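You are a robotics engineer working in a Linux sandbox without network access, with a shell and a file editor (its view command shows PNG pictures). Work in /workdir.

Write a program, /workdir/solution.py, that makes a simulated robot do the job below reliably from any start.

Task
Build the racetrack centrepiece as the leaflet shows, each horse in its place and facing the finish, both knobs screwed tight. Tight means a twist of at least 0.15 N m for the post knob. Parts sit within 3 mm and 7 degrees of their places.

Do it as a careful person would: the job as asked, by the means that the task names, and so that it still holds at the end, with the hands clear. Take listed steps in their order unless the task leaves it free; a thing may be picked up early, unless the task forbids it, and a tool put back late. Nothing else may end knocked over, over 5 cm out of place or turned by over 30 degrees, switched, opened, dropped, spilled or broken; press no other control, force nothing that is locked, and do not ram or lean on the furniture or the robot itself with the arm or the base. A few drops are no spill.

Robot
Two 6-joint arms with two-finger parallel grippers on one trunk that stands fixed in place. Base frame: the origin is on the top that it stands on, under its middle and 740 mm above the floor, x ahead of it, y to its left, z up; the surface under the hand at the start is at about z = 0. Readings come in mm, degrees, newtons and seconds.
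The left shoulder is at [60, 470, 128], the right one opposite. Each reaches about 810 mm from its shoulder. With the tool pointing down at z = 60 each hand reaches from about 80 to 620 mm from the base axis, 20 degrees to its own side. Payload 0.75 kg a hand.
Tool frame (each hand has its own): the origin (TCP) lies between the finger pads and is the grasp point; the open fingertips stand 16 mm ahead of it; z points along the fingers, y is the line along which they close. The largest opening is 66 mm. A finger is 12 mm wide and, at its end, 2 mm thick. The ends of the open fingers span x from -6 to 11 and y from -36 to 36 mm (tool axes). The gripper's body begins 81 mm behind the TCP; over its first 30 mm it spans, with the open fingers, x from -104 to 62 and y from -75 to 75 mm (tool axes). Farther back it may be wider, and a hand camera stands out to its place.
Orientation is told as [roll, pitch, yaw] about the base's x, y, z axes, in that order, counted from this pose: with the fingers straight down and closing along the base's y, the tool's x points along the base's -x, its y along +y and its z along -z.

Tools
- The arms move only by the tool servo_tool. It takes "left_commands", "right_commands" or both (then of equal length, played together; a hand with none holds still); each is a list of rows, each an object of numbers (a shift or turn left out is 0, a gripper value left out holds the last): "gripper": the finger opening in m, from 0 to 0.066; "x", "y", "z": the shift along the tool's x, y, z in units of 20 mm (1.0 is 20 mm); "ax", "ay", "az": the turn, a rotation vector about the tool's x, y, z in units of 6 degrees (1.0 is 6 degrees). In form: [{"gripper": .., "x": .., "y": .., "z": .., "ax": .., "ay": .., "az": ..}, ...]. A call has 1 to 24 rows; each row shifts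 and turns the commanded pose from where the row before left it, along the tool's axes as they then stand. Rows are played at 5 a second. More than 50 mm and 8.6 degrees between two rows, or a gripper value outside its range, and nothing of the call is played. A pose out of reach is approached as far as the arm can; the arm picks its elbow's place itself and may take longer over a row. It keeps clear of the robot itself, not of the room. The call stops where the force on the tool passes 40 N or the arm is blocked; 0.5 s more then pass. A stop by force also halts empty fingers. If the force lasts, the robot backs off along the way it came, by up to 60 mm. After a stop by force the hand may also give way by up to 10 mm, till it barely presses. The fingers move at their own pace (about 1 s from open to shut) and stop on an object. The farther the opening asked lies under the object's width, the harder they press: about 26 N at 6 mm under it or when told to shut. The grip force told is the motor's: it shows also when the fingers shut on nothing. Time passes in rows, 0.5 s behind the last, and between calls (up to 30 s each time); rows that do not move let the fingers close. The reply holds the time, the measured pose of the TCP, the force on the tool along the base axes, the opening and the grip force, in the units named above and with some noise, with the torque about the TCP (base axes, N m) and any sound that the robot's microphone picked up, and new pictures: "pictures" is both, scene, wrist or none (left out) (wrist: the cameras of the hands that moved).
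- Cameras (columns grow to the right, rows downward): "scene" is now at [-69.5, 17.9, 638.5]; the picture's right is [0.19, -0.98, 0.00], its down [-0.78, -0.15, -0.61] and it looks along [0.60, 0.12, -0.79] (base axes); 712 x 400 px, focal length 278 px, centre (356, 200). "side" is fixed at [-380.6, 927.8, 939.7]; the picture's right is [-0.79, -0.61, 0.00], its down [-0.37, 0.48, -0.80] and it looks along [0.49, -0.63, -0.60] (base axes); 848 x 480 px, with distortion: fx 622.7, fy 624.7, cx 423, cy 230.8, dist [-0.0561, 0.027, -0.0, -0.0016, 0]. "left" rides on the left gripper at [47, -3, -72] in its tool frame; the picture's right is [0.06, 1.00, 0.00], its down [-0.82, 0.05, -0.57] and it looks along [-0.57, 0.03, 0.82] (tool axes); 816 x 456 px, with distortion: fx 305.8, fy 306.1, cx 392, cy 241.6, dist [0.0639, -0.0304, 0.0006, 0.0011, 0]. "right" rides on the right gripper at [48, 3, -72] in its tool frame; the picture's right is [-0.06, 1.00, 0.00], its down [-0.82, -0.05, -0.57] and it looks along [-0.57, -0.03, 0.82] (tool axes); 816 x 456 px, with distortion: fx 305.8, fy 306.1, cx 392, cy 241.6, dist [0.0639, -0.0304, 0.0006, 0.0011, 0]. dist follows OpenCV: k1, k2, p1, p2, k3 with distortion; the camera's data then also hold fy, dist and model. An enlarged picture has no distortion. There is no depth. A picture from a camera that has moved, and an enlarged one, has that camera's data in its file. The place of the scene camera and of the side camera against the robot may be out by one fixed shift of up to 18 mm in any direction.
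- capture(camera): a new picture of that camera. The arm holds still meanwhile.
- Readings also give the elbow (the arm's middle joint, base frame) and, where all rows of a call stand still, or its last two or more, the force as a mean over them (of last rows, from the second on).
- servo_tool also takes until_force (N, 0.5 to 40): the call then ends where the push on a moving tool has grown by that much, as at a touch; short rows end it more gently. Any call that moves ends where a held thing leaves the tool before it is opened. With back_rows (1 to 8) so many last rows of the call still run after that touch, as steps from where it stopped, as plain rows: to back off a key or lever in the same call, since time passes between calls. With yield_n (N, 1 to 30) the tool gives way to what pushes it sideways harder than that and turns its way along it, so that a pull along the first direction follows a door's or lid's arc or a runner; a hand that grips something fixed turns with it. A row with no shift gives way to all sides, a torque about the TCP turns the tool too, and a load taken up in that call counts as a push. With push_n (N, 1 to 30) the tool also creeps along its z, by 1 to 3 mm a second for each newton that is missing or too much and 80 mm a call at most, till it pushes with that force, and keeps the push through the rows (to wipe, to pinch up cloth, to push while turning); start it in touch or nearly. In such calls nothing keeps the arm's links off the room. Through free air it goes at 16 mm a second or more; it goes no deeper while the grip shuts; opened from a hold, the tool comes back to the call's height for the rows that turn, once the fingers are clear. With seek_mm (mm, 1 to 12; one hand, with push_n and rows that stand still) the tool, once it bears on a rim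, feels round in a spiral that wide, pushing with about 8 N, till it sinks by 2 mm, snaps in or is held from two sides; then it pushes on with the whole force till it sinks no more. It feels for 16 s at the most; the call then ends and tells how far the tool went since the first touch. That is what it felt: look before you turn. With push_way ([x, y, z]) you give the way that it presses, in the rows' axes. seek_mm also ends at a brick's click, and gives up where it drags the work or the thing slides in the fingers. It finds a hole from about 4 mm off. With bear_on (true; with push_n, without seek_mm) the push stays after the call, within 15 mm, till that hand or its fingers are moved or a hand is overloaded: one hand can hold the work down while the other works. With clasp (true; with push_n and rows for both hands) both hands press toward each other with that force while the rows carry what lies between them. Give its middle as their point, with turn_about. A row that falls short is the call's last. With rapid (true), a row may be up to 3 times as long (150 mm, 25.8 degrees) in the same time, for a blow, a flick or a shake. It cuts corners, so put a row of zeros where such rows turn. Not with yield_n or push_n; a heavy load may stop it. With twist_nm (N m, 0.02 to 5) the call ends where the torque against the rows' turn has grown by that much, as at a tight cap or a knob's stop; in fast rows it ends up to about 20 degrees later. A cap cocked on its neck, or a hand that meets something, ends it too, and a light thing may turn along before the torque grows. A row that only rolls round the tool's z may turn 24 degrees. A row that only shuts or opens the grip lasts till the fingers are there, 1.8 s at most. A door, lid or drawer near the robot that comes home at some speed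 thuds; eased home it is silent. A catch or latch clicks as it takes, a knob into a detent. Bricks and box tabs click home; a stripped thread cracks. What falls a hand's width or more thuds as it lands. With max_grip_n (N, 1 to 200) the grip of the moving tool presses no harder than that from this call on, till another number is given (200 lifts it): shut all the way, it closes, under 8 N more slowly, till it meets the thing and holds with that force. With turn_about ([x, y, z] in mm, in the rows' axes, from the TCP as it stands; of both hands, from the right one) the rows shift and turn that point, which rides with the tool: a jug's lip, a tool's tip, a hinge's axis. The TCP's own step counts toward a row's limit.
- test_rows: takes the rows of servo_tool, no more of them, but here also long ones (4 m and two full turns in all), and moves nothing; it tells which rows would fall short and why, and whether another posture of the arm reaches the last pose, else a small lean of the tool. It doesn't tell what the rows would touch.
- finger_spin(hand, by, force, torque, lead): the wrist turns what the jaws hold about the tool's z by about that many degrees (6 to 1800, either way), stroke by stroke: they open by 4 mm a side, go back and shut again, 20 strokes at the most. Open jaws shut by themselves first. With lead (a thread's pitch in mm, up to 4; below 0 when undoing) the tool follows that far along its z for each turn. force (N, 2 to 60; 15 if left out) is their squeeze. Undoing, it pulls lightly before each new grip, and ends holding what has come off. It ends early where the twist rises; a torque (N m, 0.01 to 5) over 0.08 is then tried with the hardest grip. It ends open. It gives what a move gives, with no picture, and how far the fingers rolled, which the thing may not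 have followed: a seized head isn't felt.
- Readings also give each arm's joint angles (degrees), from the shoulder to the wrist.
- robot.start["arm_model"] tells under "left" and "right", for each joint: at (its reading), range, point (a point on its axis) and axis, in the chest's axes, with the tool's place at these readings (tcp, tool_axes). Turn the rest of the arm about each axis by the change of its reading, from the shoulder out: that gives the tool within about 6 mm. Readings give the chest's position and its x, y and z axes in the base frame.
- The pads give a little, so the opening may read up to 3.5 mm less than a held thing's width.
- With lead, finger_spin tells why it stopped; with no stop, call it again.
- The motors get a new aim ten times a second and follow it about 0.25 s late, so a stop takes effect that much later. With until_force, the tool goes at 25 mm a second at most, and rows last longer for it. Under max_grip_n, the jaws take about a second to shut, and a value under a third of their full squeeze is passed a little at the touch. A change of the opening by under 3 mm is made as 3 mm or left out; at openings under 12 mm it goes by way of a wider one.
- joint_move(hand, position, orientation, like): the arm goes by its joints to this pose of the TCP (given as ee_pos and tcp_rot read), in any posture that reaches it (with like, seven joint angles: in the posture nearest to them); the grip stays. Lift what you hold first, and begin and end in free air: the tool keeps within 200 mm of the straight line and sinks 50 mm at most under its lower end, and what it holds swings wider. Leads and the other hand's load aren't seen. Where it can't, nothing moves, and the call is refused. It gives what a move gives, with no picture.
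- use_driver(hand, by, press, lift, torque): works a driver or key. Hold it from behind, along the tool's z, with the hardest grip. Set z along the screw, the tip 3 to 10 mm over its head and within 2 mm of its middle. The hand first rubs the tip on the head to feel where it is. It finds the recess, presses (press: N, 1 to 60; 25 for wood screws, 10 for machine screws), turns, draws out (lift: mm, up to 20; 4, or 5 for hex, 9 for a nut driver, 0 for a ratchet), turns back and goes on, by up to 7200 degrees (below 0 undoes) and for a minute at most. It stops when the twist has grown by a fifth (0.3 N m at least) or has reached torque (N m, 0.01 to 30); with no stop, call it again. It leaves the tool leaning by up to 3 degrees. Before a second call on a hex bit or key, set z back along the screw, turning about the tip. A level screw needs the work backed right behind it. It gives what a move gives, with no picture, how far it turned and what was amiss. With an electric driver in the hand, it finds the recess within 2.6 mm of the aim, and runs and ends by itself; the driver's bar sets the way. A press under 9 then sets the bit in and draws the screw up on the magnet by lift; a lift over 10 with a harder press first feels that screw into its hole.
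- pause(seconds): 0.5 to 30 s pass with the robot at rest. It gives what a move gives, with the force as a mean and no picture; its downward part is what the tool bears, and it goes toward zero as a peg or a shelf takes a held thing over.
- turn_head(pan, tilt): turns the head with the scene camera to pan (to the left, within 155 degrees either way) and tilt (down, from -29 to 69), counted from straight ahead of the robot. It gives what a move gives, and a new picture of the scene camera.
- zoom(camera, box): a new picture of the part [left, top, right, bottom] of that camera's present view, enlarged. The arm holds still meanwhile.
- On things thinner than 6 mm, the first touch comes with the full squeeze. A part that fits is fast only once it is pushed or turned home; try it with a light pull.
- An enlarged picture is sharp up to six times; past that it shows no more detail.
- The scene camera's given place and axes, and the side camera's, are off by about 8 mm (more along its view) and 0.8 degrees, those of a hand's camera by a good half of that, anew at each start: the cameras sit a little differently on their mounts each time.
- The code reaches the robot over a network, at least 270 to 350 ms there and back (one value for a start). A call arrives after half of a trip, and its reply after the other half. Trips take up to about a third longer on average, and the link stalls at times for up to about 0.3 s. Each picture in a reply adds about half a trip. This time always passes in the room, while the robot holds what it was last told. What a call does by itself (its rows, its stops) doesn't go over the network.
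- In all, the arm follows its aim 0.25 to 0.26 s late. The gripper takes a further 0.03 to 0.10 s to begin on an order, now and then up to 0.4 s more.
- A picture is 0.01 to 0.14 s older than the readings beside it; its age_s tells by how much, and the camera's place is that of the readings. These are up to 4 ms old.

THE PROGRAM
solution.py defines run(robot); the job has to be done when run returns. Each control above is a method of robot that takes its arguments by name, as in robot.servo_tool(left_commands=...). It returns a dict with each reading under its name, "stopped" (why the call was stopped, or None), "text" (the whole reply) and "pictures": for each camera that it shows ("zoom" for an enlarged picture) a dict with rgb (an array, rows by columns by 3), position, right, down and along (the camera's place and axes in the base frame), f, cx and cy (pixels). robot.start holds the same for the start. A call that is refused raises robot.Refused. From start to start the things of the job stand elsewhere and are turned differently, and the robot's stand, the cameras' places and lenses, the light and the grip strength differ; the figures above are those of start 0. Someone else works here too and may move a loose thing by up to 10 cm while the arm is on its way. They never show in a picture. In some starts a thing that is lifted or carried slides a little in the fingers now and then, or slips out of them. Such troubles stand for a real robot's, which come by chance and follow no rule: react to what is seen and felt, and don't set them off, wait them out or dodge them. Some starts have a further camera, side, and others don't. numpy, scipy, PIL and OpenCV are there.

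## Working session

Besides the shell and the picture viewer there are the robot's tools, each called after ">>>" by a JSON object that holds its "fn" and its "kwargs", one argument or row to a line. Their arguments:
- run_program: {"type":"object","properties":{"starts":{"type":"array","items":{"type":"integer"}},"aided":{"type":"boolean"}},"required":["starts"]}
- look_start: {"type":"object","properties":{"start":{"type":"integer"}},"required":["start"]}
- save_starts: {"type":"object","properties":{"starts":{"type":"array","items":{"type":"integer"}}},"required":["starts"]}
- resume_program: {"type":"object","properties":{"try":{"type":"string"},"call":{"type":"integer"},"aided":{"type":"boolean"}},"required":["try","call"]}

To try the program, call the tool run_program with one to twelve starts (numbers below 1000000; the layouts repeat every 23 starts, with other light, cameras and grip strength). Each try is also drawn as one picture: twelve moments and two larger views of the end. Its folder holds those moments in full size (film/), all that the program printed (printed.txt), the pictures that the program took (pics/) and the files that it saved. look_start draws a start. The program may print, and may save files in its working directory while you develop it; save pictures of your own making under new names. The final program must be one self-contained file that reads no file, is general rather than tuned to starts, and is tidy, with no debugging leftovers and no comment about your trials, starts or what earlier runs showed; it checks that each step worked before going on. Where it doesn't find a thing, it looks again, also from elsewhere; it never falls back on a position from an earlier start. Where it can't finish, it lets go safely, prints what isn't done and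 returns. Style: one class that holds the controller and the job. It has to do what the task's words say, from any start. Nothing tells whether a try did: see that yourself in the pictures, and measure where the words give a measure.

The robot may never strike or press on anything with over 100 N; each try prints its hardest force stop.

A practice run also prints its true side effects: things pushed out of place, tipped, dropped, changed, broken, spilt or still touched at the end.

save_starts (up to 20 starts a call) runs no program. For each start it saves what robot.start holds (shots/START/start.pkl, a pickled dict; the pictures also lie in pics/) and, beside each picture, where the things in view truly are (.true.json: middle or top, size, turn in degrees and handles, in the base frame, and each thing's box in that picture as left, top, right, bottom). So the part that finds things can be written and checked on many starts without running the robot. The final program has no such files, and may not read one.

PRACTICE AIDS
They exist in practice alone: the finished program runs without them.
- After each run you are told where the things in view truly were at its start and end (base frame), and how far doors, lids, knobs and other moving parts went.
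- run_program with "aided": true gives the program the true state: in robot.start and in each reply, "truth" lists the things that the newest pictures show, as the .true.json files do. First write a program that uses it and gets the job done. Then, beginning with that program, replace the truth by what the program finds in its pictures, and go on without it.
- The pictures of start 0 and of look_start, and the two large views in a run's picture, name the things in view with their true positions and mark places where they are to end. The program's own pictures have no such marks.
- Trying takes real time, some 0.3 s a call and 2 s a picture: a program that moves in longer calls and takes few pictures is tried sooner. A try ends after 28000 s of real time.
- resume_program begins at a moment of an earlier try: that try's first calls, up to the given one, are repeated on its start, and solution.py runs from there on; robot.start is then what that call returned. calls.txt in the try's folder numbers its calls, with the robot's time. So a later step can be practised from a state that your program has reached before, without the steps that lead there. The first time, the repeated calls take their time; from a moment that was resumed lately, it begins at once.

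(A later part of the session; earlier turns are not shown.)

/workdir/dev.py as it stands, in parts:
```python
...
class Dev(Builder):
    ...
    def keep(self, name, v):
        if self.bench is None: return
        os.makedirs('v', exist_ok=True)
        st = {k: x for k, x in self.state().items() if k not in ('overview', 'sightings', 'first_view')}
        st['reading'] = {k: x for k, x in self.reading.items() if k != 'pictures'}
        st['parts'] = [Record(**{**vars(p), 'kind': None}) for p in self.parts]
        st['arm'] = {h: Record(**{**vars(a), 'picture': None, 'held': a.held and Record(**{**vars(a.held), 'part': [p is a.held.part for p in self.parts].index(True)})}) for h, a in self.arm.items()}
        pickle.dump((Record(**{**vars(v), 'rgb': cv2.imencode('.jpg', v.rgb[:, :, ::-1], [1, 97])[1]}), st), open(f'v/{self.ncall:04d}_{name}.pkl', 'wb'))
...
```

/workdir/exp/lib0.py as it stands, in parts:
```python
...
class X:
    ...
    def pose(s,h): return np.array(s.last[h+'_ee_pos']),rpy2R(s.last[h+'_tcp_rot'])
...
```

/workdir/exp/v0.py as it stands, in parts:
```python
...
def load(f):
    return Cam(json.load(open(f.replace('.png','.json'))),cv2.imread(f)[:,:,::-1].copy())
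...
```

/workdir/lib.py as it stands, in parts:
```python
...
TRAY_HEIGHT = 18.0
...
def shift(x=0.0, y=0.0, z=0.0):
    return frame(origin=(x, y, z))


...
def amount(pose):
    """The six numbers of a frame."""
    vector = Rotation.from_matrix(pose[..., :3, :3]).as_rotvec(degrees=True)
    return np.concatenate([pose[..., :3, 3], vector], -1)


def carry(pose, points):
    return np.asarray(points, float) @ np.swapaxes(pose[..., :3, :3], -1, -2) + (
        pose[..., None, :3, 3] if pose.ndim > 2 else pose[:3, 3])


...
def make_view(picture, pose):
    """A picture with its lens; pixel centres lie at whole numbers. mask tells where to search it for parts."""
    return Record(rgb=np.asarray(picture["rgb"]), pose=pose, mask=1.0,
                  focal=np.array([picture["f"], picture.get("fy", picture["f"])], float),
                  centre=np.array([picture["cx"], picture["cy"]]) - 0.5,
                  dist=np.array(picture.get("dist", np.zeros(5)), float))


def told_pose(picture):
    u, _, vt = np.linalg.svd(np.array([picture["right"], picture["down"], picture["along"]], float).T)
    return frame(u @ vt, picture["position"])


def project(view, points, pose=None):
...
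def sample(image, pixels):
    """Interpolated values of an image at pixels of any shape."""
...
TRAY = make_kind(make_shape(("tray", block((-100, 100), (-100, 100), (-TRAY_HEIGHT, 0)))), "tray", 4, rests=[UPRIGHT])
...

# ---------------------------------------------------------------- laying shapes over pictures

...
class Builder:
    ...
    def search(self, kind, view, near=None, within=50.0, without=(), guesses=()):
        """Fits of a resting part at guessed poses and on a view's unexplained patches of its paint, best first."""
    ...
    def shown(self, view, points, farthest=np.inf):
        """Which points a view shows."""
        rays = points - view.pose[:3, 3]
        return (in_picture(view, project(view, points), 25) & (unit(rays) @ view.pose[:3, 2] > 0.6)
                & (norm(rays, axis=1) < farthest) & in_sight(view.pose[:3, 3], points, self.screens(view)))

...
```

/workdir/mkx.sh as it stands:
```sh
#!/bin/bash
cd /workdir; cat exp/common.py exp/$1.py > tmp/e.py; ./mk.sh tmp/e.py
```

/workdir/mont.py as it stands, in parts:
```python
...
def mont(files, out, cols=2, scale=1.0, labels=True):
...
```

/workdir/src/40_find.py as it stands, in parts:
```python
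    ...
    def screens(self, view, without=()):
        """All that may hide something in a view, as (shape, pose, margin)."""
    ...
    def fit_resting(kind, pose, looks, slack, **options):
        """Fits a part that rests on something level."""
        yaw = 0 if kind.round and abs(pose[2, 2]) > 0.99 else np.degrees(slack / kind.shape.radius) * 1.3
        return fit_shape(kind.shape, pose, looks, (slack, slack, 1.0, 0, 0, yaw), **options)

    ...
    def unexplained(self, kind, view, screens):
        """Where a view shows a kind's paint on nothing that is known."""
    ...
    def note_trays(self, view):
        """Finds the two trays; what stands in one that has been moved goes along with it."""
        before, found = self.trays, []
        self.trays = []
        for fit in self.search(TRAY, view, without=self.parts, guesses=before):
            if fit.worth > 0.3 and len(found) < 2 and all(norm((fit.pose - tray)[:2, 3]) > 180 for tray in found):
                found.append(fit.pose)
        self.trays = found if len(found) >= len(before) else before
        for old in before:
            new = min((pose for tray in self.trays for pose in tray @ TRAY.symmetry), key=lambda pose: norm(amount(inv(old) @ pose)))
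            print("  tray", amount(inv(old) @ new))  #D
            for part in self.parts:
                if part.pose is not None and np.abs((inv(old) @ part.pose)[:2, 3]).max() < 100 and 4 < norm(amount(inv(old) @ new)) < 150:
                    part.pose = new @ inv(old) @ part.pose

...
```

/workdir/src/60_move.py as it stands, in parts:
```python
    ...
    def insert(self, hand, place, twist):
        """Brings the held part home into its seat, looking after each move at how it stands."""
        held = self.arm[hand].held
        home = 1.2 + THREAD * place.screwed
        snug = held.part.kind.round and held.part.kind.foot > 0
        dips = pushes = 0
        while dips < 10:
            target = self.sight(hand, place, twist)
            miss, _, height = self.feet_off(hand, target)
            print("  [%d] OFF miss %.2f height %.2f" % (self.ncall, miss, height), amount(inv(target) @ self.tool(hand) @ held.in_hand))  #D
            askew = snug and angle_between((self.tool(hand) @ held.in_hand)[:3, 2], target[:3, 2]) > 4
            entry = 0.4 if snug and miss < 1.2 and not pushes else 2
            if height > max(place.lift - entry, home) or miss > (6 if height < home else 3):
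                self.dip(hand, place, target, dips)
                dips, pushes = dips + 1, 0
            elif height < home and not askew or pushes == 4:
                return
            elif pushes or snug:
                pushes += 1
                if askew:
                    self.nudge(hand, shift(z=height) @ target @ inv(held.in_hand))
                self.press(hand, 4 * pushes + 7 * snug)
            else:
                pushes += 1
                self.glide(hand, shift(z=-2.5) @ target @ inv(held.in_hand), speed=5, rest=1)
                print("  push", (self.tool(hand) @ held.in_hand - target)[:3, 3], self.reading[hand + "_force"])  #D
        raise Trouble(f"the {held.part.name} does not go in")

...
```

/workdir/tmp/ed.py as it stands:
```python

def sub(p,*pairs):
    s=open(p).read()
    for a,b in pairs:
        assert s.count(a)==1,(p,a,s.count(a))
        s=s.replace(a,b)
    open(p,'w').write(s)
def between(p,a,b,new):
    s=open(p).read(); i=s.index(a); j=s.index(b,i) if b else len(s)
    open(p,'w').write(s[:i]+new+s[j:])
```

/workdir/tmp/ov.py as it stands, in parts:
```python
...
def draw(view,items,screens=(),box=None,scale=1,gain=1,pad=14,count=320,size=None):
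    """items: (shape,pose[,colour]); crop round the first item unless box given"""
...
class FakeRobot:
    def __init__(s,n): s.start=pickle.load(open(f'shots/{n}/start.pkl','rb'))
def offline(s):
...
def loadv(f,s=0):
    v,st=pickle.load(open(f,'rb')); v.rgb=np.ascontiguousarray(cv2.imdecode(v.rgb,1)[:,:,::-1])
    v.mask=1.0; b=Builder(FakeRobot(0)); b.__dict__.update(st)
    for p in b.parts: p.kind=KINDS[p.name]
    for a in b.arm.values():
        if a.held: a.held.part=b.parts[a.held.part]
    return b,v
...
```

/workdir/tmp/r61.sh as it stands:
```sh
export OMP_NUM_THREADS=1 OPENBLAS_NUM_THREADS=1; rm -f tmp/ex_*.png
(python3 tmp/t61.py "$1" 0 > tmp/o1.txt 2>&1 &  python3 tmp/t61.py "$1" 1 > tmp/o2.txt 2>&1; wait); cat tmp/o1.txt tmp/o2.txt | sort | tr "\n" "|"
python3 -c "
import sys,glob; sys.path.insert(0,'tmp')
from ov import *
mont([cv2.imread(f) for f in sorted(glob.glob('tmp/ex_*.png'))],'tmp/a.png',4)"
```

```bash
cd /workdir && cat > tmp/e1.py <<'EOF'
from ed import *
sub('src/40_find.py',("                found.append(fit.pose)\n","                found.append(shift(z=TRAY_HEIGHT - fit.pose[2, 3]) @ fit.pose)\n"),
("and 4 < norm(amount(inv(old) @ new)) < 150","and 12 < norm(amount(inv(old) @ new)) < 150"))
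sub('src/60_move.py',("        snug = held.part.kind.round and held.part.kind.foot > 0\n","        snug = held.part.kind.snug\n"))
EOF
python3 tmp/e1.py; ./mkx.sh e9; python3 - <<'EOF'
import sys,glob; sys.path.insert(0,'tmp')
from ov import *
for f in sorted(glob.glob('runs/02[567]*/state_survey.pkl')):
    st=pickle.load(open(f,'rb')); print(f[5:16],[round(float(t[2,3]),1) for t in st['trays']], [round(float(p.pose[2,3]),1) for p in st['parts'] if p.pose is not None and (p.name in('fence','post') or 'horse' in p.name)])
EOF
(time bash tmp/r61.sh tmp/cases27.pkl) 2>&1 | tail
```

```text
025_start23 [17.6, 17.8] [16.6, 16.3, 16.5, 16.5, 16.9, 16.8, 16.7, 16.9, 17.2, 17.3]
025_start25 [18.9, 18.2] [17.6, 17.5, 17.7, 18.9, 16.5, 18.0, 17.9, 18.1, 18.2, 18.4]
025_start27 [19.0, 18.4] [18.9, 18.8, 19.0, 18.7, 19.5, 18.2, 18.2, 18.3, 18.4, 18.5]
025_start30 [18.0, 18.2] [16.7, 16.6, 16.9, 16.6, 16.5, 17.9, 17.9, 17.9, 18.1, 18.2]
025_start31 [17.8, 19.0] [17.6, 16.8, 17.5, 16.9, 18.7, 17.4, 18.7, 18.6, 18.9, 19.0]
025_start32 [17.8, 17.2] [16.9, 15.8, 16.0, 16.0, 17.6, 17.5, 17.6, 18.0, 18.0, 17.9]
026_start23 [17.7, 17.7] [16.5, 16.1, 16.5, 16.5, 17.1, 17.0, 17.0, 16.9, 17.5, 17.3]
026_start34 [16.1, 19.4] [18.2, 18.0, 18.4, 18.0, 16.2, 16.1, 14.5, 16.1, 16.7, 16.6]
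026_start47 [19.3, 17.8] [18.0, 19.1, 17.8, 18.0, 17.5, 17.6, 16.0, 17.5, 17.9, 17.8]
026_start49 [18.3, 15.9] [17.2, 16.7, 17.3, 16.9, 15.8, 15.9, 15.8, 15.9, 16.3, 16.3]
026_start51 [17.5, 15.4] [16.1, 15.9, 16.5, 16.3, 15.0, 15.0, 14.9, 14.9, 15.5, 15.6]
026_start52 [18.1, 17.3] [17.1, 16.7, 17.0, 17.0, 17.2, 17.1, 17.1, 17.1, 17.5, 17.4]
026_start56 [18.6, 16.5] [17.4, 17.3, 17.4, 17.3, 16.3, 17.7, 16.4, 16.4, 16.7, 16.7]
027_start48 [17.6, 18.2] [17.6, 17.4, 17.6, 17.5, 17.9, 17.8, 17.9, 17.9, 18.1, 18.3]
027_start50 [17.6] [11.0, 10.7, 11.1, 11.1, 17.4, 17.5, 18.8, 18.8, 17.5, 17.7]
027_start53 [19.1, 16.6] [17.7, 18.7, 17.9, 17.9, 16.6, 16.5, 17.8, 16.5, 16.9, 16.9]
027_start54 [18.5, 17.6] [16.6, 16.6, 16.5, 16.7, 18.3, 18.3, 19.6, 18.2, 18.6, 18.6]
027_start55 [18.2, 17.7] [17.6, 17.9, 16.8, 16.6, 17.9, 17.9, 17.9, 18.2, 18.2, 18.1]
027_start57 [19.7, 15.0] [18.3, 18.5, 18.6, 18.2, 15.1, 15.1, 15.1, 15.0, 15.5, 15.6]
00 48 purpl 68 0.78>0.76 c0.69 t0|01 48 blue  165 0.72>0.70 c0.91 t1|02 48 fence 263 0.63>0.63 c0.78 t92|03 48 fence 382 0.78>0.77 c0.91 t90|04 48 bush 496 0.51>0.58 c0.65 t80|05 48 bush 546 0.68>0.75 c0.72 t82|06 48 podiu 663 0.90>0.90 c0.68 t180|07 48 banne 927 0.85>0.85 c0.96 t0|08 50 purpl 75 0.61>0.59 c0.75 t68|09 50 blue  185 0.69>0.60 c0.86 t5|10 50 fence 654 0.72>0.72 c0.90 t90|11 50 fence 857 0.65>0.65 c0.91 t90|12 50 bush 1052 0.69>0.74 c0.62 t82|13 50 podiu 1177 0.83>0.82 c0.89 t90|14 50 banne 1427 0.89>0.88 c0.85 t90|15 53 yello 102 0.39>0.69 c0.50 t175|16 53 red h 325 0.82>0.81 c0.88 t0|17 53 fence 1174 0.61>0.60 c0.83 t90|18 53 bush 1522 0.65>0.72 c0.66 t82|19 53 bush 1559 0.66>0.69 c0.74 t82|20 53 troph 1717 0.81>0.79 c0.89 t87|21 53 post 1995 0.65>0.65 c0.84 t90|22 54 purpl 72 0.72>0.76 c0.86 t175|23 54 blue  187 0.63>0.60 c0.72 t2|24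 54 fence 612 0.75>0.70 c0.87 t87|25 54 fence 638 0.75>0.69 c0.86 t88|26 54 bush 750 0.63>0.68 c0.71 t82|27 54 podiu 964 0.89>0.89 c0.99 t0|28 54 post 1095 0.70>0.69 c0.73 t0|29 54 banne 1196 0.90>0.89 c0.87 t90|30 55 red h 154 0.81>0.81 c0.86 t1|31 55 fence 325 0.71>0.70 c0.70 t90|32 55 fence 422 0.68>0.67 c0.63 t90|33 55 troph 2441 0.84>0.81 c0.88 t87|34 55 post 2566 0.73>0.72 c0.94 t90|35 57 red h 170 0.72>0.60 c0.88 t161|36 57 fence 379 0.57>0.56 c0.63 t4|37 57 fence 470 0.51>0.50 c0.45 t0|38 57 fence 768 0.42>0.40 c0.71 t180|39 57 fence 832 0.39>0.31 c0.53 t0|40 57 post 1518 0.61>0.59 c0.37 t0|
real	1m47.440s
user	3m21.402s
sys	0m8.560s
```

```bash
cd /workdir && for r in 026_start51 027_start57 026_start49 025_start27 027_start50; do echo $r; grep -E -A1 "PICK (fence|post|.* horse)" runs/$r/log.txt | grep -v '^--' | paste - - | sed -E 's/.*PICK (.*) slant.* at (\[[^]]*\]).*look/\1 \2/' | cut -c1-150 | head -7; done
```

```text
026_start51
purple horse right [ 266.46 -301.67   16.13] purple horse 0.70 1.00 [-2.99 -1.08  0.61  0.    0.   -0.07]
yellow horse right [ 366.93 -301.98   15.87] yellow horse 0.74 1.00 [-1.45 -2.63  0.17  0.    0.    0.09]
blue horse right [ 216.12 -301.42   16.48] blue horse 0.81 1.00 [-1.21 -2.26  0.82  0.    0.   -0.16]
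red horse right [ 316.55 -301.71   16.26] red horse 0.83 1.00 [-0.79 -2.13  0.3   0.    0.   -0.33]
fence left [206.33 334.56  15.02] fence 0.76 1.00 [ 1.38 -1.18  0.13  0.    0.    0.11]
fence left [302.74 306.09  14.93] fence 0.77 0.94 [ 3.1  -1.72 -0.49  0.    0.    0.03]
fence left [254.46 320.27  15.04] fence 0.75 0.93 [ 2.74 -1.54 -0.34  0.    0.    0.23]
027_start57
purple horse left [ 308.9  -113.11   18.31] purple horse 0.76 1.00 [ 1.45  0.89 -0.22  0.    0.   -0.36]
yellow horse right [ 408.32 -120.     18.46] yellow horse 0.58 0.97 [ 0.24  0.13 -0.27  0.    0.    0.  ]
blue horse left [ 258.82 -109.7    18.56] blue horse 0.82 1.00 [ 0.73  1.91 -0.83  0.    0.   -0.19]
red horse right [ 358.96 -116.57   18.19] red horse 0.90 1.00 [ 0.34  0.13 -0.27  0.    0.   -0.53]
red horse right [343.59 -44.96  56.74] red horse 0.80 1.00 [-0.46 -0.9   0.46 -0.06 -0.   -0.18]
fence left [459.8  459.12  15.05] fence 0.88 0.93 [ 3.88 -2.24 -0.18  0.    0.   -0.11]
fence left [508.92 451.06  15.12] fence 0.89 0.93 [ 4.27 -2.64 -0.13  0.    0.   -0.01]
026_start49
purple horse left [333.15 -69.92  17.2 ] purple horse 0.90 1.00 [-0.11 -1.44  0.04  0.    0.   -0.45]
yellow horse left [433.52 -61.84  16.75] yellow horse 0.80 1.00 [ 1.05 -1.84  0.49  0.    0.   -0.11]
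blue horse left [283.06 -73.93  17.31] blue horse 0.92 1.00 [-0.41 -0.86 -0.16  0.    0.   -0.28]
red horse left [383.4  -65.8   16.89] red horse 0.90 1.00 [-0.78 -1.26 -0.33  0.    0.   -0.19]
fence left [261.39 502.45  15.83] fence 0.82 0.94 [ 2.25 -1.59 -0.52  0.    0.    0.24]
fence left [411.92 511.63  15.87] fence 0.90 0.95 [ 3.53 -2.16 -0.23  0.    0.    0.03]
fence left [361.71 508.43  15.84] fence 0.87 0.94 [ 2.69 -1.88 -0.36  0.    0.    0.17]
025_start27
purple horse right [ 303.05 -278.36   18.89] purple horse 0.83 1.00 [ 0.47  0.25 -0.47  0.    0.   -0.28]
yellow horse right [ 402.9  -275.77   18.77] yellow horse 0.83 1.00 [ 0.56  0.05 -0.43  0.    0.    0.01]
blue horse right [ 253.07 -279.69   19.05] blue horse 0.94 1.00 [ 0.97 -0.31 -0.12  0.    0.   -0.  ]
red horse right [ 352.95 -277.14   18.73] red horse 0.91 1.00 [ 0.48  0.02 -0.2   0.    0.   -0.16]
fence left [228.68 302.22  19.45] fence 0.68 0.80 [ 2.11  1.56 -0.66  0.    0.    0.22]
fence left [279.35 304.25  18.26] fence 0.76 1.00 [-0.3   0.09 -1.23  0.    0.   -0.03]
fence left [329.47 305.29  18.18] fence 0.80 1.00 [ 0.08 -0.19 -1.12  0.    0.   -0.04]
027_start50
purple horse right [ 308.37 -282.32   11.04] purple horse 0.57 1.00 [ 1.69 -4.79  0.16  0.    0.    0.01]
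purple horse right [ 303.05 -269.99   11.87] purple horse 0.60 1.00 [ 4.61 -0.48  0.12  0.    0.    1.4 ]
purple horse left [336.13 -45.18  47.29] purple horse 0.91 1.00 [ 0.11  0.43 -0.21 -0.09  0.    0.03]
yellow horse right [ 409.82 -279.68   10.72] yellow horse 0.64 1.00 [-5.31 -6.56  0.3   0.    0.   -0.07]
blue horse right [ 257.79 -283.7    11.09] blue horse 0.71 1.00 [-5.36 -5.15  0.74  0.    0.   -0.01]
blue horse left [386.67  24.29  26.51] blue horse 0.82 1.00 [ 1.51  0.01 -0.32  0.   -0.   -0.26]
red horse right [ 358.79 -280.88   11.13] red horse 0.65 1.00 [-2.57 -6.75  0.16  0.    0.    0.18]
```

```bash
cd /workdir && python3 - <<'EOF'
import re,glob,numpy as np
for f in sorted(glob.glob('runs/02[56]*/log.txt')):
    L=open(f).read().split('\n'); out={}
    for i,l in enumerate(L):
        m=re.search(r'PICK (fence|\w+ horse) \w+ slant (\d+).* at \[([^]]*)\]',l)
        if m and int(m[2])<16:
            z=float(m[3].split()[2]); tot=0
            for k in L[i+1:]:
                if 'OFF' in k or 'TROUBLE' in k: break
                if k.startswith('  look'): z+=float(re.findall(r'\[([^]]*)\]',k)[0].split()[2])
                if k.startswith('  held'): tot+=float(re.findall(r'\[([^]]*)\]',k)[1].split()[2])
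            out.setdefault(m[1][-5:],[]).append((z,z-tot))
    print(f[5:16],{k:np.median(v,0).round(1).tolist() for k,v in out.items()})
EOF
```

```text
025_start23 {'horse': [17.1, 18.6], 'fence': [16.2, 20.3]}
025_start25 {'horse': [18.2, 17.0], 'fence': [17.4, 18.8]}
025_start27 {'horse': [18.5, 18.8], 'fence': [17.1, 18.6]}
025_start30 {'horse': [16.8, 20.6], 'fence': [17.1, 19.5]}
025_start31 {'horse': [17.6, 19.6], 'fence': [17.7, 17.8]}
025_start32 {'horse': [16.0, 19.9], 'fence': [16.8, 19.0]}
026_start23 {'horse': [17.0, 19.8], 'fence': [16.4, 19.5]}
026_start34 {'horse': [18.0, 18.6], 'fence': [15.7, 18.8]}
026_start47 {'horse': [18.1, 18.4], 'fence': [16.5, 18.5]}
026_start49 {'horse': [17.2, 18.9], 'fence': [15.5, 19.1]}
026_start51 {'horse': [16.6, 19.0], 'fence': [14.7, 18.7]}
026_start52 {'horse': [17.5, 18.9], 'fence': [16.4, 17.4]}
026_start56 {'horse': [17.9, 18.7], 'fence': [16.0, 18.7]}
```

```bash
cd /workdir && cat > tmp/e1.py <<'EOF'
from ed import *
sub('src/40_find.py',("                found.append(shift(z=TRAY_HEIGHT - fit.pose[2, 3]) @ fit.pose)\n","                found.append(fit.pose)\n"),
("(slack, slack, 1.0, 0, 0, yaw)","(slack, slack, kind is not TRAY, 0, 0, yaw)"))
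sub('dev.py',("        if self.bench is None: return\n","        if self.bench is None and name != 'pano': return\n"))
EOF
python3 tmp/e1.py; ./mkx.sh e9; cat > tmp/t71.py <<'EOF'
import sys,glob; sys.path.insert(0,'tmp')
from ov import *
ims=[]
for r in sorted(glob.glob('runs/02[567]*')):
    F=sorted(glob.glob(r+'/v/*pano.pkl'))
    if not F: continue
    b,v=loadv(F[0]); old=b.trays; b.trays=[]
    fits=b.search(TRAY,v,without=b.parts)
    print(F[0][5:],[( round(f.worth,2),round(f.score,2),round(float(f.cover),2),f.pose[:2,3].round().tolist()) for f in fits[:4]],[t[:2,3].round().tolist() for t in old])
    if 'start50' in r:
        found=b.unexplained(TRAY,v,b.screens(v,b.parts))
        im=draw(v,[(TRAY.shape,f.pose) for f in fits[:4]],box=np.array([0,0,2136,1200]),scale=0.5)
        cv2.imwrite('tmp/a.png',np.vstack([im,cv2.resize(np.dstack([found*255]*3).astype(np.uint8),im.shape[1::-1])]))
EOF
python3 tmp/t71.py | sed 's/np.float64//g'
```

```text
025_start23/v/0416_pano.pkl [((0.66), (0.66), 1.0, [366.0, -273.0]), ((0.65), (0.65), 1.0, [292.0, 389.0])] [[297.0, 389.0], [369.0, -273.0]]
025_start25/v/0594_pano.pkl [((0.73), (0.73), 1.0, [358.0, -329.0]), ((0.65), (0.65), 1.0, [316.0, 290.0]), ((-0.04), (0.1), 0.37, [322.0, -708.0]), ((-0.24), (0.08), 0.38, [157.0, 620.0])] [[360.0, -328.0], [316.0, 290.0]]
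025_start27/v/0391_pano.pkl [((0.73), (0.73), 1.0, [332.0, -323.0]), ((0.59), (0.59), 1.0, [307.0, 333.0])] [[332.0, -322.0], [306.0, 333.0]]
025_start30/v/0356_pano.pkl [((0.71), (0.71), 1.0, [353.0, -315.0]), ((0.65), (0.65), 1.0, [353.0, 317.0]), ((-0.22), (0.13), 0.42, [109.0, 655.0]), ((-0.3), (0.12), 0.29, [222.0, -756.0])] [[351.0, -314.0], [353.0, 317.0]]
025_start31/v/1014_pano.pkl [((0.7), (0.7), 1.0, [244.0, -272.0]), ((0.7), (0.7), 1.0, [269.0, 377.0])] [[245.0, -272.0], [267.0, 377.0]]
025_start32/v/0359_pano.pkl [((0.84), (0.84), 1.0, [286.0, 376.0]), ((0.71), (0.71), 1.0, [319.0, -301.0])] [[286.0, 376.0], [320.0, -301.0]]
026_start23/v/0470_pano.pkl [((0.66), (0.66), 1.0, [292.0, 389.0]), ((0.64), (0.64), 1.0, [367.0, -273.0])] [[297.0, 389.0], [370.0, -273.0]]
026_start34/v/0286_pano.pkl [((0.68), (0.68), 1.0, [334.0, -159.0]), ((0.66), (0.66), 1.0, [440.0, 489.0])] [[441.0, 490.0], [333.0, -159.0]]
026_start49/v/0339_pano.pkl [((0.71), (0.71), 1.0, [363.0, -112.0]), ((0.6), (0.6), 1.0, [336.0, 533.0]), ((-0.03), (0.14), 0.33, [611.0, -234.0])] [[363.0, -112.0], [336.0, 535.0]]
026_start51/v/0343_pano.pkl [((0.7), (0.7), 1.0, [291.0, -346.0]), ((0.61), (0.61), 1.0, [289.0, 337.0]), ((-0.03), (0.04), 0.43, [545.0, -367.0]), ((-0.04), (0.09), 0.37, [414.0, -745.0])] [[292.0, -346.0], [292.0, 338.0]]
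026_start52/v/0759_pano.pkl [((0.72), (0.72), 1.0, [295.0, -368.0]), ((0.7), (0.7), 1.0, [253.0, 300.0])] [[295.0, -368.0], [254.0, 299.0]]
026_start56/v/0308_pano.pkl [((0.73), (0.73), 1.0, [338.0, -312.0]), ((0.61), (0.61), 1.0, [304.0, 348.0])] [[338.0, -310.0], [304.0, 349.0]]
027_start48/v/0065_pano.pkl [((0.72), (0.72), 1.0, [359.0, -328.0]), ((0.63), (0.63), 0.98, [316.0, 291.0])] [[370.0, -329.0], [316.0, 291.0]]
027_start50/v/0069_pano.pkl [((0.62), (0.62), 1.0, [307.0, 333.0]), ((0.47), (0.47), 0.98, [584.0, 496.0]), ((0.25), (0.25), 0.98, [418.0, -690.0]), ((0.23), (0.23), 1.0, [379.0, -362.0])] [[307.0, 333.0]]
027_start53/v/0096_pano.pkl [((0.69), (0.69), 1.0, [350.0, -315.0]), ((0.66), (0.66), 0.98, [353.0, 317.0])] [[351.0, -314.0], [353.0, 318.0]]
027_start54/v/0066_pano.pkl [((0.68), (0.68), 0.99, [267.0, 378.0]), ((0.67), (0.67), 1.0, [248.0, -272.0]), ((-0.1), (0.07), 0.34, [550.0, -345.0])] [[267.0, 377.0], [248.0, -272.0]]
027_start55/v/0151_pano.pkl [((0.82), (0.82), 1.0, [286.0, 376.0]), ((0.71), (0.71), 1.0, [320.0, -301.0])] [[285.0, 376.0], [320.0, -301.0]]
027_start57/v/0167_pano.pkl [((0.63), (0.63), 0.98, [439.0, 488.0]), ((0.61), (0.61), 1.0, [333.0, -160.0])] [[332.0, -159.0], [441.0, 491.0]]
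```

View /workdir/tmp/a.png

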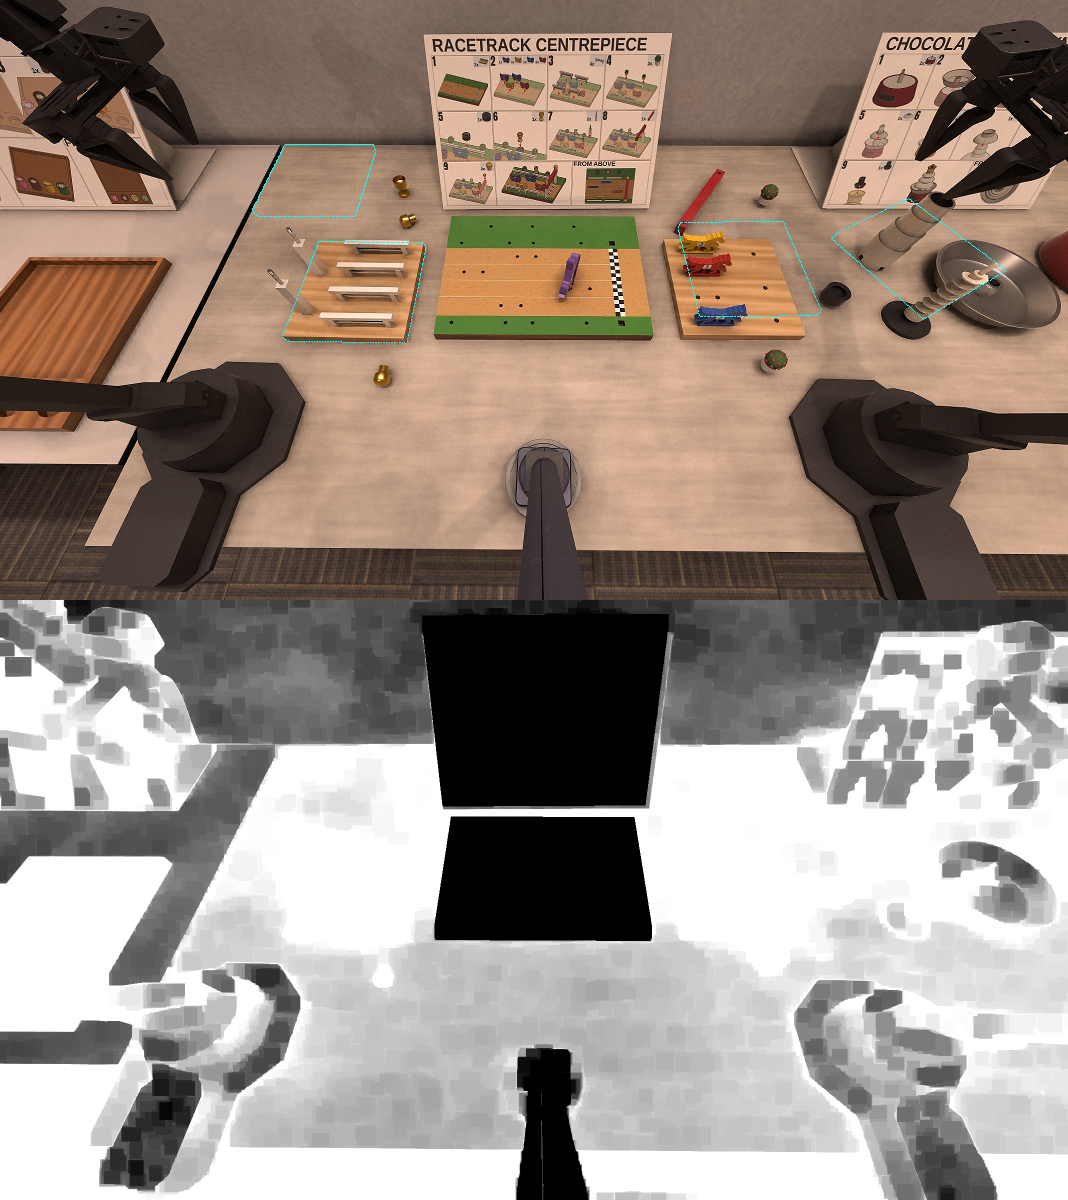

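>>> {"fn": "save_starts", "kwargs": {
  "starts": [115,116,117,118,119,120,121,122,123,124,125,126,138,139,140,141,142,143,144,145]
}}

```text
shots/115: start.pkl, pics/000_scene.true.json, pics/000_right.true.json, pics/000_left.true.json, pics/000_side.true.json
shots/116: start.pkl, pics/000_scene.true.json, pics/000_right.true.json, pics/000_left.true.json, pics/000_side.true.json
shots/117: start.pkl, pics/000_scene.true.json, pics/000_right.true.json, pics/000_left.true.json, pics/000_side.true.json
shots/118: start.pkl, pics/000_scene.true.json, pics/000_right.true.json, pics/000_left.true.json, pics/000_side.true.json
shots/119: start.pkl, pics/000_scene.true.json, pics/000_right.true.json, pics/000_left.true.json, pics/000_side.true.json
shots/120: start.pkl, pics/000_scene.true.json, pics/000_right.true.json, pics/000_left.true.json, pics/000_side.true.json
shots/121: start.pkl, pics/000_scene.true.json, pics/000_right.true.json, pics/000_left.true.json, pics/000_side.true.json
shots/122: start.pkl, pics/000_scene.true.json, pics/000_right.true.json, pics/000_left.true.json, pics/000_side.true.json
shots/123: start.pkl, pics/000_scene.true.json, pics/000_right.true.json, pics/000_left.true.json, pics/000_side.true.json
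shots/124: start.pkl, pics/000_scene.true.json, pics/000_right.true.json, pics/000_left.true.json, pics/000_side.true.json
shots/125: start.pkl, pics/000_scene.true.json, pics/000_right.true.json, pics/000_left.true.json, pics/000_side.true.json
shots/126: start.pkl, pics/000_scene.true.json, pics/000_right.true.json, pics/000_left.true.json, pics/000_side.true.json
shots/138: start.pkl, pics/000_scene.true.json, pics/000_right.true.json, pics/000_left.true.json, pics/000_side.true.json
shots/139: start.pkl, pics/000_scene.true.json, pics/000_right.true.json, pics/000_left.true.json, pics/000_side.true.json
shots/140: start.pkl, pics/000_scene.true.json, pics/000_right.true.json, pics/000_left.true.json, pics/000_side.true.json
shots/141: start.pkl, pics/000_scene.true.json, pics/000_right.true.json, pics/000_left.true.json, pics/000_side.true.json
shots/142: start.pkl, pics/000_scene.true.json, pics/000_right.true.json, pics/000_left.true.json, pics/000_side.true.json
shots/143: start.pkl, pics/000_scene.true.json, pics/000_right.true.json, pics/000_left.true.json, pics/000_side.true.json
shots/144: start.pkl, pics/000_scene.true.json, pics/000_right.true.json, pics/000_left.true.json, pics/000_side.true.json
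shots/145: start.pkl, pics/000_scene.true.json, pics/000_right.true.json, pics/000_left.true.json, pics/000_side.true.json
```

```bash
cd /workdir && cat > tmp/t72.py <<'EOF'
import sys,glob; sys.path.insert(0,'tmp')
from ov import *
ims=[]
for n in sorted(int(d.split('/')[1]) for d in glob.glob('shots/*')):
    s=pickle.load(open(f'shots/{n}/start.pkl','rb')); out=[]
    for c in ('scene','left','right'):
        rgb=np.asarray(s['pictures'][c]['rgb']); v=make_view(s['pictures'][c],told_pose(s['pictures'][c]))
        if c=='scene':
            P=np.stack(np.meshgrid(np.arange(80,140,10),np.arange(-250,250,10),0),-1).reshape(-1,3)
            m=np.median(sample(rgb,project(v,P)),0); ims.append(cv2.putText(cv2.resize(rgb[:,:,::-1],None,fx=.5,fy=.5,interpolation=cv2.INTER_AREA),str(n),(3,15),0,.5,(0,255,255)))
        else: m=np.median(rgb[:300].reshape(-1,3),0)
        out.append('%s v%.2f r/g%.2f b/g%.2f s%.2f'%(c[0],m.max()/255,m[0]/m[1],m[2]/m[1],1-m.min()/m.max()))
    print(n,n%23,*out,sep=' | ')
mont(ims,'tmp/a.png',5)
EOF
python3 tmp/t72.py
```

```text
0 | 0 | s v0.75 r/g1.11 b/g0.86 s0.23 | l v0.66 r/g1.11 b/g0.74 s0.34 | r v0.71 r/g1.14 b/g0.77 s0.33
1 | 1 | s v0.82 r/g1.01 b/g0.91 s0.11 | l v0.65 r/g1.10 b/g0.73 s0.34 | r v0.67 r/g1.13 b/g0.68 s0.40
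2 | 2 | s v0.72 r/g1.05 b/g0.90 s0.14 | l v0.59 r/g1.12 b/g0.73 s0.35 | r v0.59 r/g1.16 b/g0.63 s0.46
3 | 3 | s v0.72 r/g1.04 b/g0.91 s0.13 | l v0.74 r/g1.09 b/g0.72 s0.34 | r v0.75 r/g1.01 b/g0.87 s0.14
4 | 4 | s v1.00 r/g1.06 b/g0.87 s0.18 | l v0.87 r/g1.14 b/g0.73 s0.36 | r v0.79 r/g1.12 b/g0.68 s0.39
5 | 5 | s v0.66 r/g1.01 b/g0.93 s0.08 | l v0.60 r/g1.13 b/g0.82 s0.27 | r v0.69 r/g1.11 b/g0.69 s0.38
6 | 6 | s v0.77 r/g1.11 b/g0.89 s0.20 | l v0.64 r/g1.17 b/g0.78 s0.34 | r v0.62 r/g1.13 b/g0.68 s0.40
7 | 7 | s v0.71 r/g1.07 b/g0.91 s0.15 | l v0.75 r/g1.20 b/g0.68 s0.43 | r v0.65 r/g1.18 b/g0.62 s0.47
8 | 8 | s v0.89 r/g1.07 b/g0.88 s0.18 | l v0.72 r/g1.02 b/g0.86 s0.16 | r v0.87 r/g1.06 b/g0.89 s0.16
9 | 9 | s v0.91 r/g1.08 b/g0.85 s0.21 | l v0.96 r/g1.16 b/g0.70 s0.40 | r v0.73 r/g1.11 b/g0.65 s0.42
10 | 10 | s v0.84 r/g1.05 b/g0.91 s0.13 | l v0.74 r/g1.17 b/g0.73 s0.37 | r v0.63 r/g1.14 b/g0.69 s0.40
11 | 11 | s v0.63 r/g1.07 b/g0.91 s0.15 | l v0.77 r/g1.14 b/g0.70 s0.38 | r v0.73 r/g1.07 b/g0.90 s0.16
115 | 0 | s v0.75 r/g1.07 b/g0.89 s0.17 | l v0.71 r/g1.15 b/g0.66 s0.43 | r v0.59 r/g1.08 b/g0.83 s0.23
116 | 1 | s v0.74 r/g1.04 b/g0.93 s0.11 | l v0.82 r/g1.06 b/g0.73 s0.31 | r v0.69 r/g1.05 b/g0.89 s0.16
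117 | 2 | s v0.82 r/g1.16 b/g0.82 s0.29 | l v0.65 r/g1.23 b/g0.65 s0.47 | r v0.63 r/g1.19 b/g0.63 s0.47
118 | 3 | s v0.69 r/g1.07 b/g0.90 s0.17 | l v0.66 r/g1.13 b/g0.68 s0.40 | r v0.58 r/g1.07 b/g0.85 s0.21
119 | 4 | s v0.90 r/g1.04 b/g0.86 s0.17 | l v0.79 r/g1.09 b/g0.84 s0.23 | r v0.77 r/g0.96 b/g0.82 s0.18
120 | 5 | s v0.98 r/g1.06 b/g0.88 s0.18 | l v0.72 r/g1.17 b/g0.74 s0.37 | r v0.65 r/g1.17 b/g0.66 s0.44
121 | 6 | s v0.89 r/g1.06 b/g0.90 s0.15 | l v0.76 r/g1.16 b/g0.80 s0.31 | r v0.65 r/g1.24 b/g0.67 s0.46
122 | 7 | s v0.83 r/g1.07 b/g0.88 s0.18 | l v0.69 r/g1.22 b/g0.71 s0.42 | r v0.69 r/g1.26 b/g0.65 s0.49
123 | 8 | s v0.74 r/g1.03 b/g0.90 s0.12 | l v0.62 r/g1.09 b/g0.84 s0.23 | r v0.62 r/g1.06 b/g0.89 s0.16
124 | 9 | s v0.81 r/g1.06 b/g0.88 s0.16 | l v0.74 r/g1.16 b/g0.73 s0.37 | r v0.72 r/g1.14 b/g0.69 s0.40
125 | 10 | s v0.85 r/g1.08 b/g0.90 s0.17 | l v0.85 r/g1.11 b/g0.80 s0.28 | r v0.75 r/g1.08 b/g0.85 s0.21
126 | 11 | s v0.79 r/g1.10 b/g0.82 s0.26 | l v0.71 r/g1.14 b/g0.62 s0.46 | r v0.80 r/g1.11 b/g0.79 s0.29
138 | 0 | s v0.74 r/g1.07 b/g0.90 s0.16 | l v0.75 r/g1.10 b/g0.82 s0.26 | r v0.70 r/g1.09 b/g0.83 s0.24
139 | 1 | s v0.90 r/g1.06 b/g0.89 s0.16 | l v0.80 r/g1.12 b/g0.72 s0.36 | r v0.55 r/g1.04 b/g0.87 s0.16
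140 | 2 | s v0.79 r/g1.08 b/g0.87 s0.19 | l v0.62 r/g1.14 b/g0.72 s0.36 | r v0.69 r/g1.23 b/g0.64 s0.48
141 | 3 | s v0.86 r/g1.06 b/g0.91 s0.14 | l v0.73 r/g1.11 b/g0.69 s0.38 | r v0.68 r/g1.13 b/g0.67 s0.41
142 | 4 | s v0.66 r/g1.03 b/g0.94 s0.09 | l v0.67 r/g1.19 b/g0.73 s0.39 | r v0.49 r/g1.02 b/g0.76 s0.26
143 | 5 | s v0.79 r/g1.07 b/g0.87 s0.19 | l v0.67 r/g1.13 b/g0.72 s0.36 | r v0.65 r/g1.24 b/g0.64 s0.48
144 | 6 | s v0.80 r/g1.10 b/g0.85 s0.22 | l v0.59 r/g1.10 b/g0.84 s0.24 | r v0.68 r/g1.20 b/g0.67 s0.44
145 | 7 | s v0.86 r/g1.04 b/g0.91 s0.13 | l v0.72 r/g1.19 b/g0.75 s0.38 | r v0.69 r/g1.19 b/g0.68 s0.43
```

View /workdir/tmp/a.png

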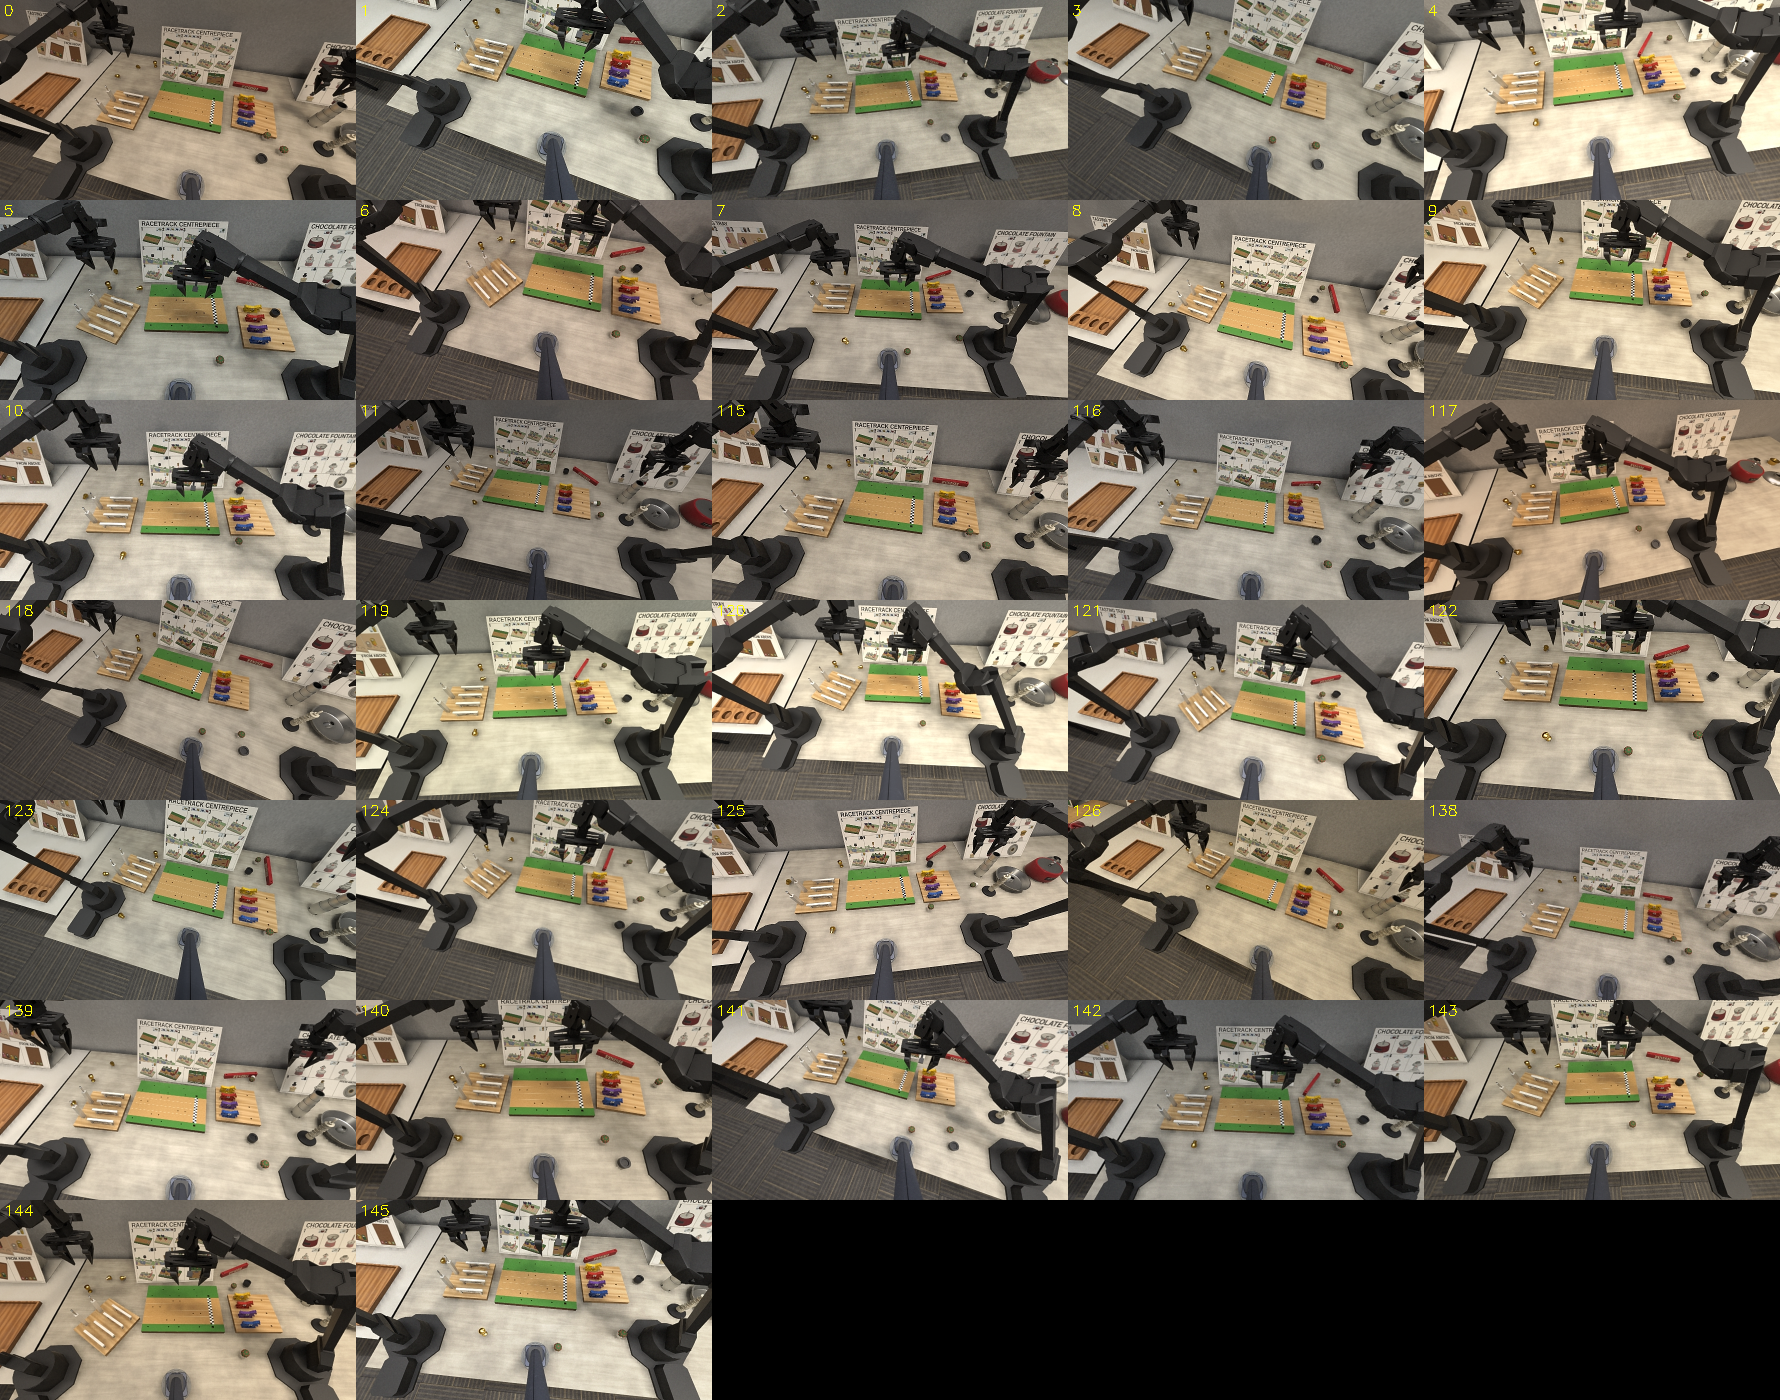

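```bash
cd /workdir && cat > tmp/t73.py <<'EOF'
import sys,glob; sys.path.insert(0,'tmp')
from ov import *
G=np.stack(np.meshgrid(np.arange(-310,50,10),np.arange(-250,-125,10),-20),-1).reshape(-1,3)
for r in sorted(glob.glob('runs/02[567]*')):
    out=[]
    for cam in ('pano','left','right'):
        F=sorted(glob.glob(r+f'/v/*_{cam}.pkl')); F=F[::max(len(F)//14,1)]; M=[]
        for f in F:
            b,v=loadv(f); P=carry(b.bench,G); ok=b.shown(v,P)
            if ok.sum()>100:
                m=np.median(sample(v.rgb,project(v,P[ok])),0); M.append((m[0]/m[1],m[2]/m[1],m.max()/255))
        if M: M=np.array(M); out.append('%s %d %.2f %.2f +-%.3f v%.2f-%.2f'%(cam[0],len(M),*np.median(M,0)[:2],M[:,:2].std(0).max(),M[:,2].min(),M[:,2].max()))
    print(r[5:],*out,sep=' | ')
EOF
python3 tmp/t73.py
```

```text
025_start23 | p 15 1.07 0.88 +-0.002 v0.91-0.91 | l 1 1.04 0.89 +-0.000 v0.76-0.76 | r 3 1.06 0.88 +-0.003 v0.73-0.91
025_start25 | p 2 1.12 0.88 +-0.000 v0.84-0.84 | l 4 1.07 0.91 +-0.010 v0.80-0.89 | r 6 1.08 0.89 +-0.009 v0.64-0.98
025_start27 | p 1 1.04 0.89 +-0.000 v0.65-0.65 | l 4 1.06 0.89 +-0.003 v0.83-0.90 | r 3 1.02 0.89 +-0.003 v0.75-0.87
025_start30 | p 1 1.07 0.87 +-0.000 v0.81-0.81 | l 3 1.13 0.85 +-0.002 v0.65-0.86 | r 5 1.08 0.86 +-0.006 v0.74-0.83
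025_start31 | p 1 1.02 0.93 +-0.000 v0.67-0.67 | l 1 0.98 0.95 +-0.000 v0.85-0.85 | r 2 1.06 0.91 +-0.003 v0.82-0.82
025_start32 | p 2 1.06 0.87 +-0.000 v0.77-0.78 | l 5 1.02 0.87 +-0.005 v0.80-0.88 | r 4 1.00 0.88 +-0.005 v0.58-0.83
026_start23 | p 4 1.07 0.88 +-0.002 v0.91-0.91 | l 5 1.04 0.89 +-0.003 v0.64-0.75 | r 3 1.07 0.88 +-0.003 v0.68-0.86
026_start34 | p 3 1.05 0.89 +-0.001 v0.73-0.73 | l 2 1.07 0.89 +-0.003 v0.68-0.82 | r 5 1.03 0.89 +-0.184 v0.57-0.84
026_start47 | l 3 0.99 0.92 +-0.008 v0.87-1.00 | r 4 1.06 0.87 +-0.012 v0.75-0.85
026_start49 | p 1 1.01 0.91 +-0.000 v0.68-0.68 | l 1 1.01 0.91 +-0.000 v0.66-0.66 | r 10 1.06 0.88 +-0.205 v0.52-0.96
026_start51 | p 1 1.09 0.84 +-0.000 v0.69-0.69 | l 7 1.09 0.83 +-0.021 v0.29-0.82 | r 4 1.09 0.83 +-0.004 v0.72-0.87
026_start52 | p 1 1.06 0.89 +-0.000 v0.78-0.78 | l 3 1.04 0.91 +-0.021 v0.30-0.91 | r 5 1.06 0.88 +-0.004 v0.87-0.97
026_start56 | p 1 1.09 0.90 +-0.000 v0.58-0.58 | l 1 1.07 0.89 +-0.000 v0.73-0.73 | r 3 1.08 0.89 +-0.009 v0.56-0.74
027_start48 | p 10 1.07 0.86 +-0.004 v0.78-0.79 | l 1 1.07 0.87 +-0.000 v0.86-0.86
027_start50 | p 8 1.22 0.85 +-0.003 v0.81-0.82 | l 2 1.04 0.92 +-0.003 v0.91-0.98 | r 2 1.03 0.94 +-0.001 v0.74-0.76
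027_start53 | p 15 1.07 0.90 +-0.002 v0.80-0.81 | l 2 1.02 0.90 +-0.007 v0.98-0.99 | r 3 1.06 0.85 +-0.003 v0.79-0.85
027_start54 | p 13 1.04 0.89 +-0.003 v0.71-0.72 | l 1 1.08 0.86 +-0.000 v0.91-0.91 | r 4 1.07 0.86 +-0.002 v0.59-0.76
027_start55 | p 14 1.04 0.90 +-0.003 v0.71-0.73 | l 3 1.03 0.91 +-0.004 v0.81-0.89 | r 6 1.05 0.88 +-0.008 v0.76-0.90
027_start57 | p 13 1.03 0.88 +-0.002 v0.81-0.82 | l 1 1.00 0.99 +-0.000 v1.00-1.00 | r 2 1.03 0.91 +-0.055 v0.49-1.00
```

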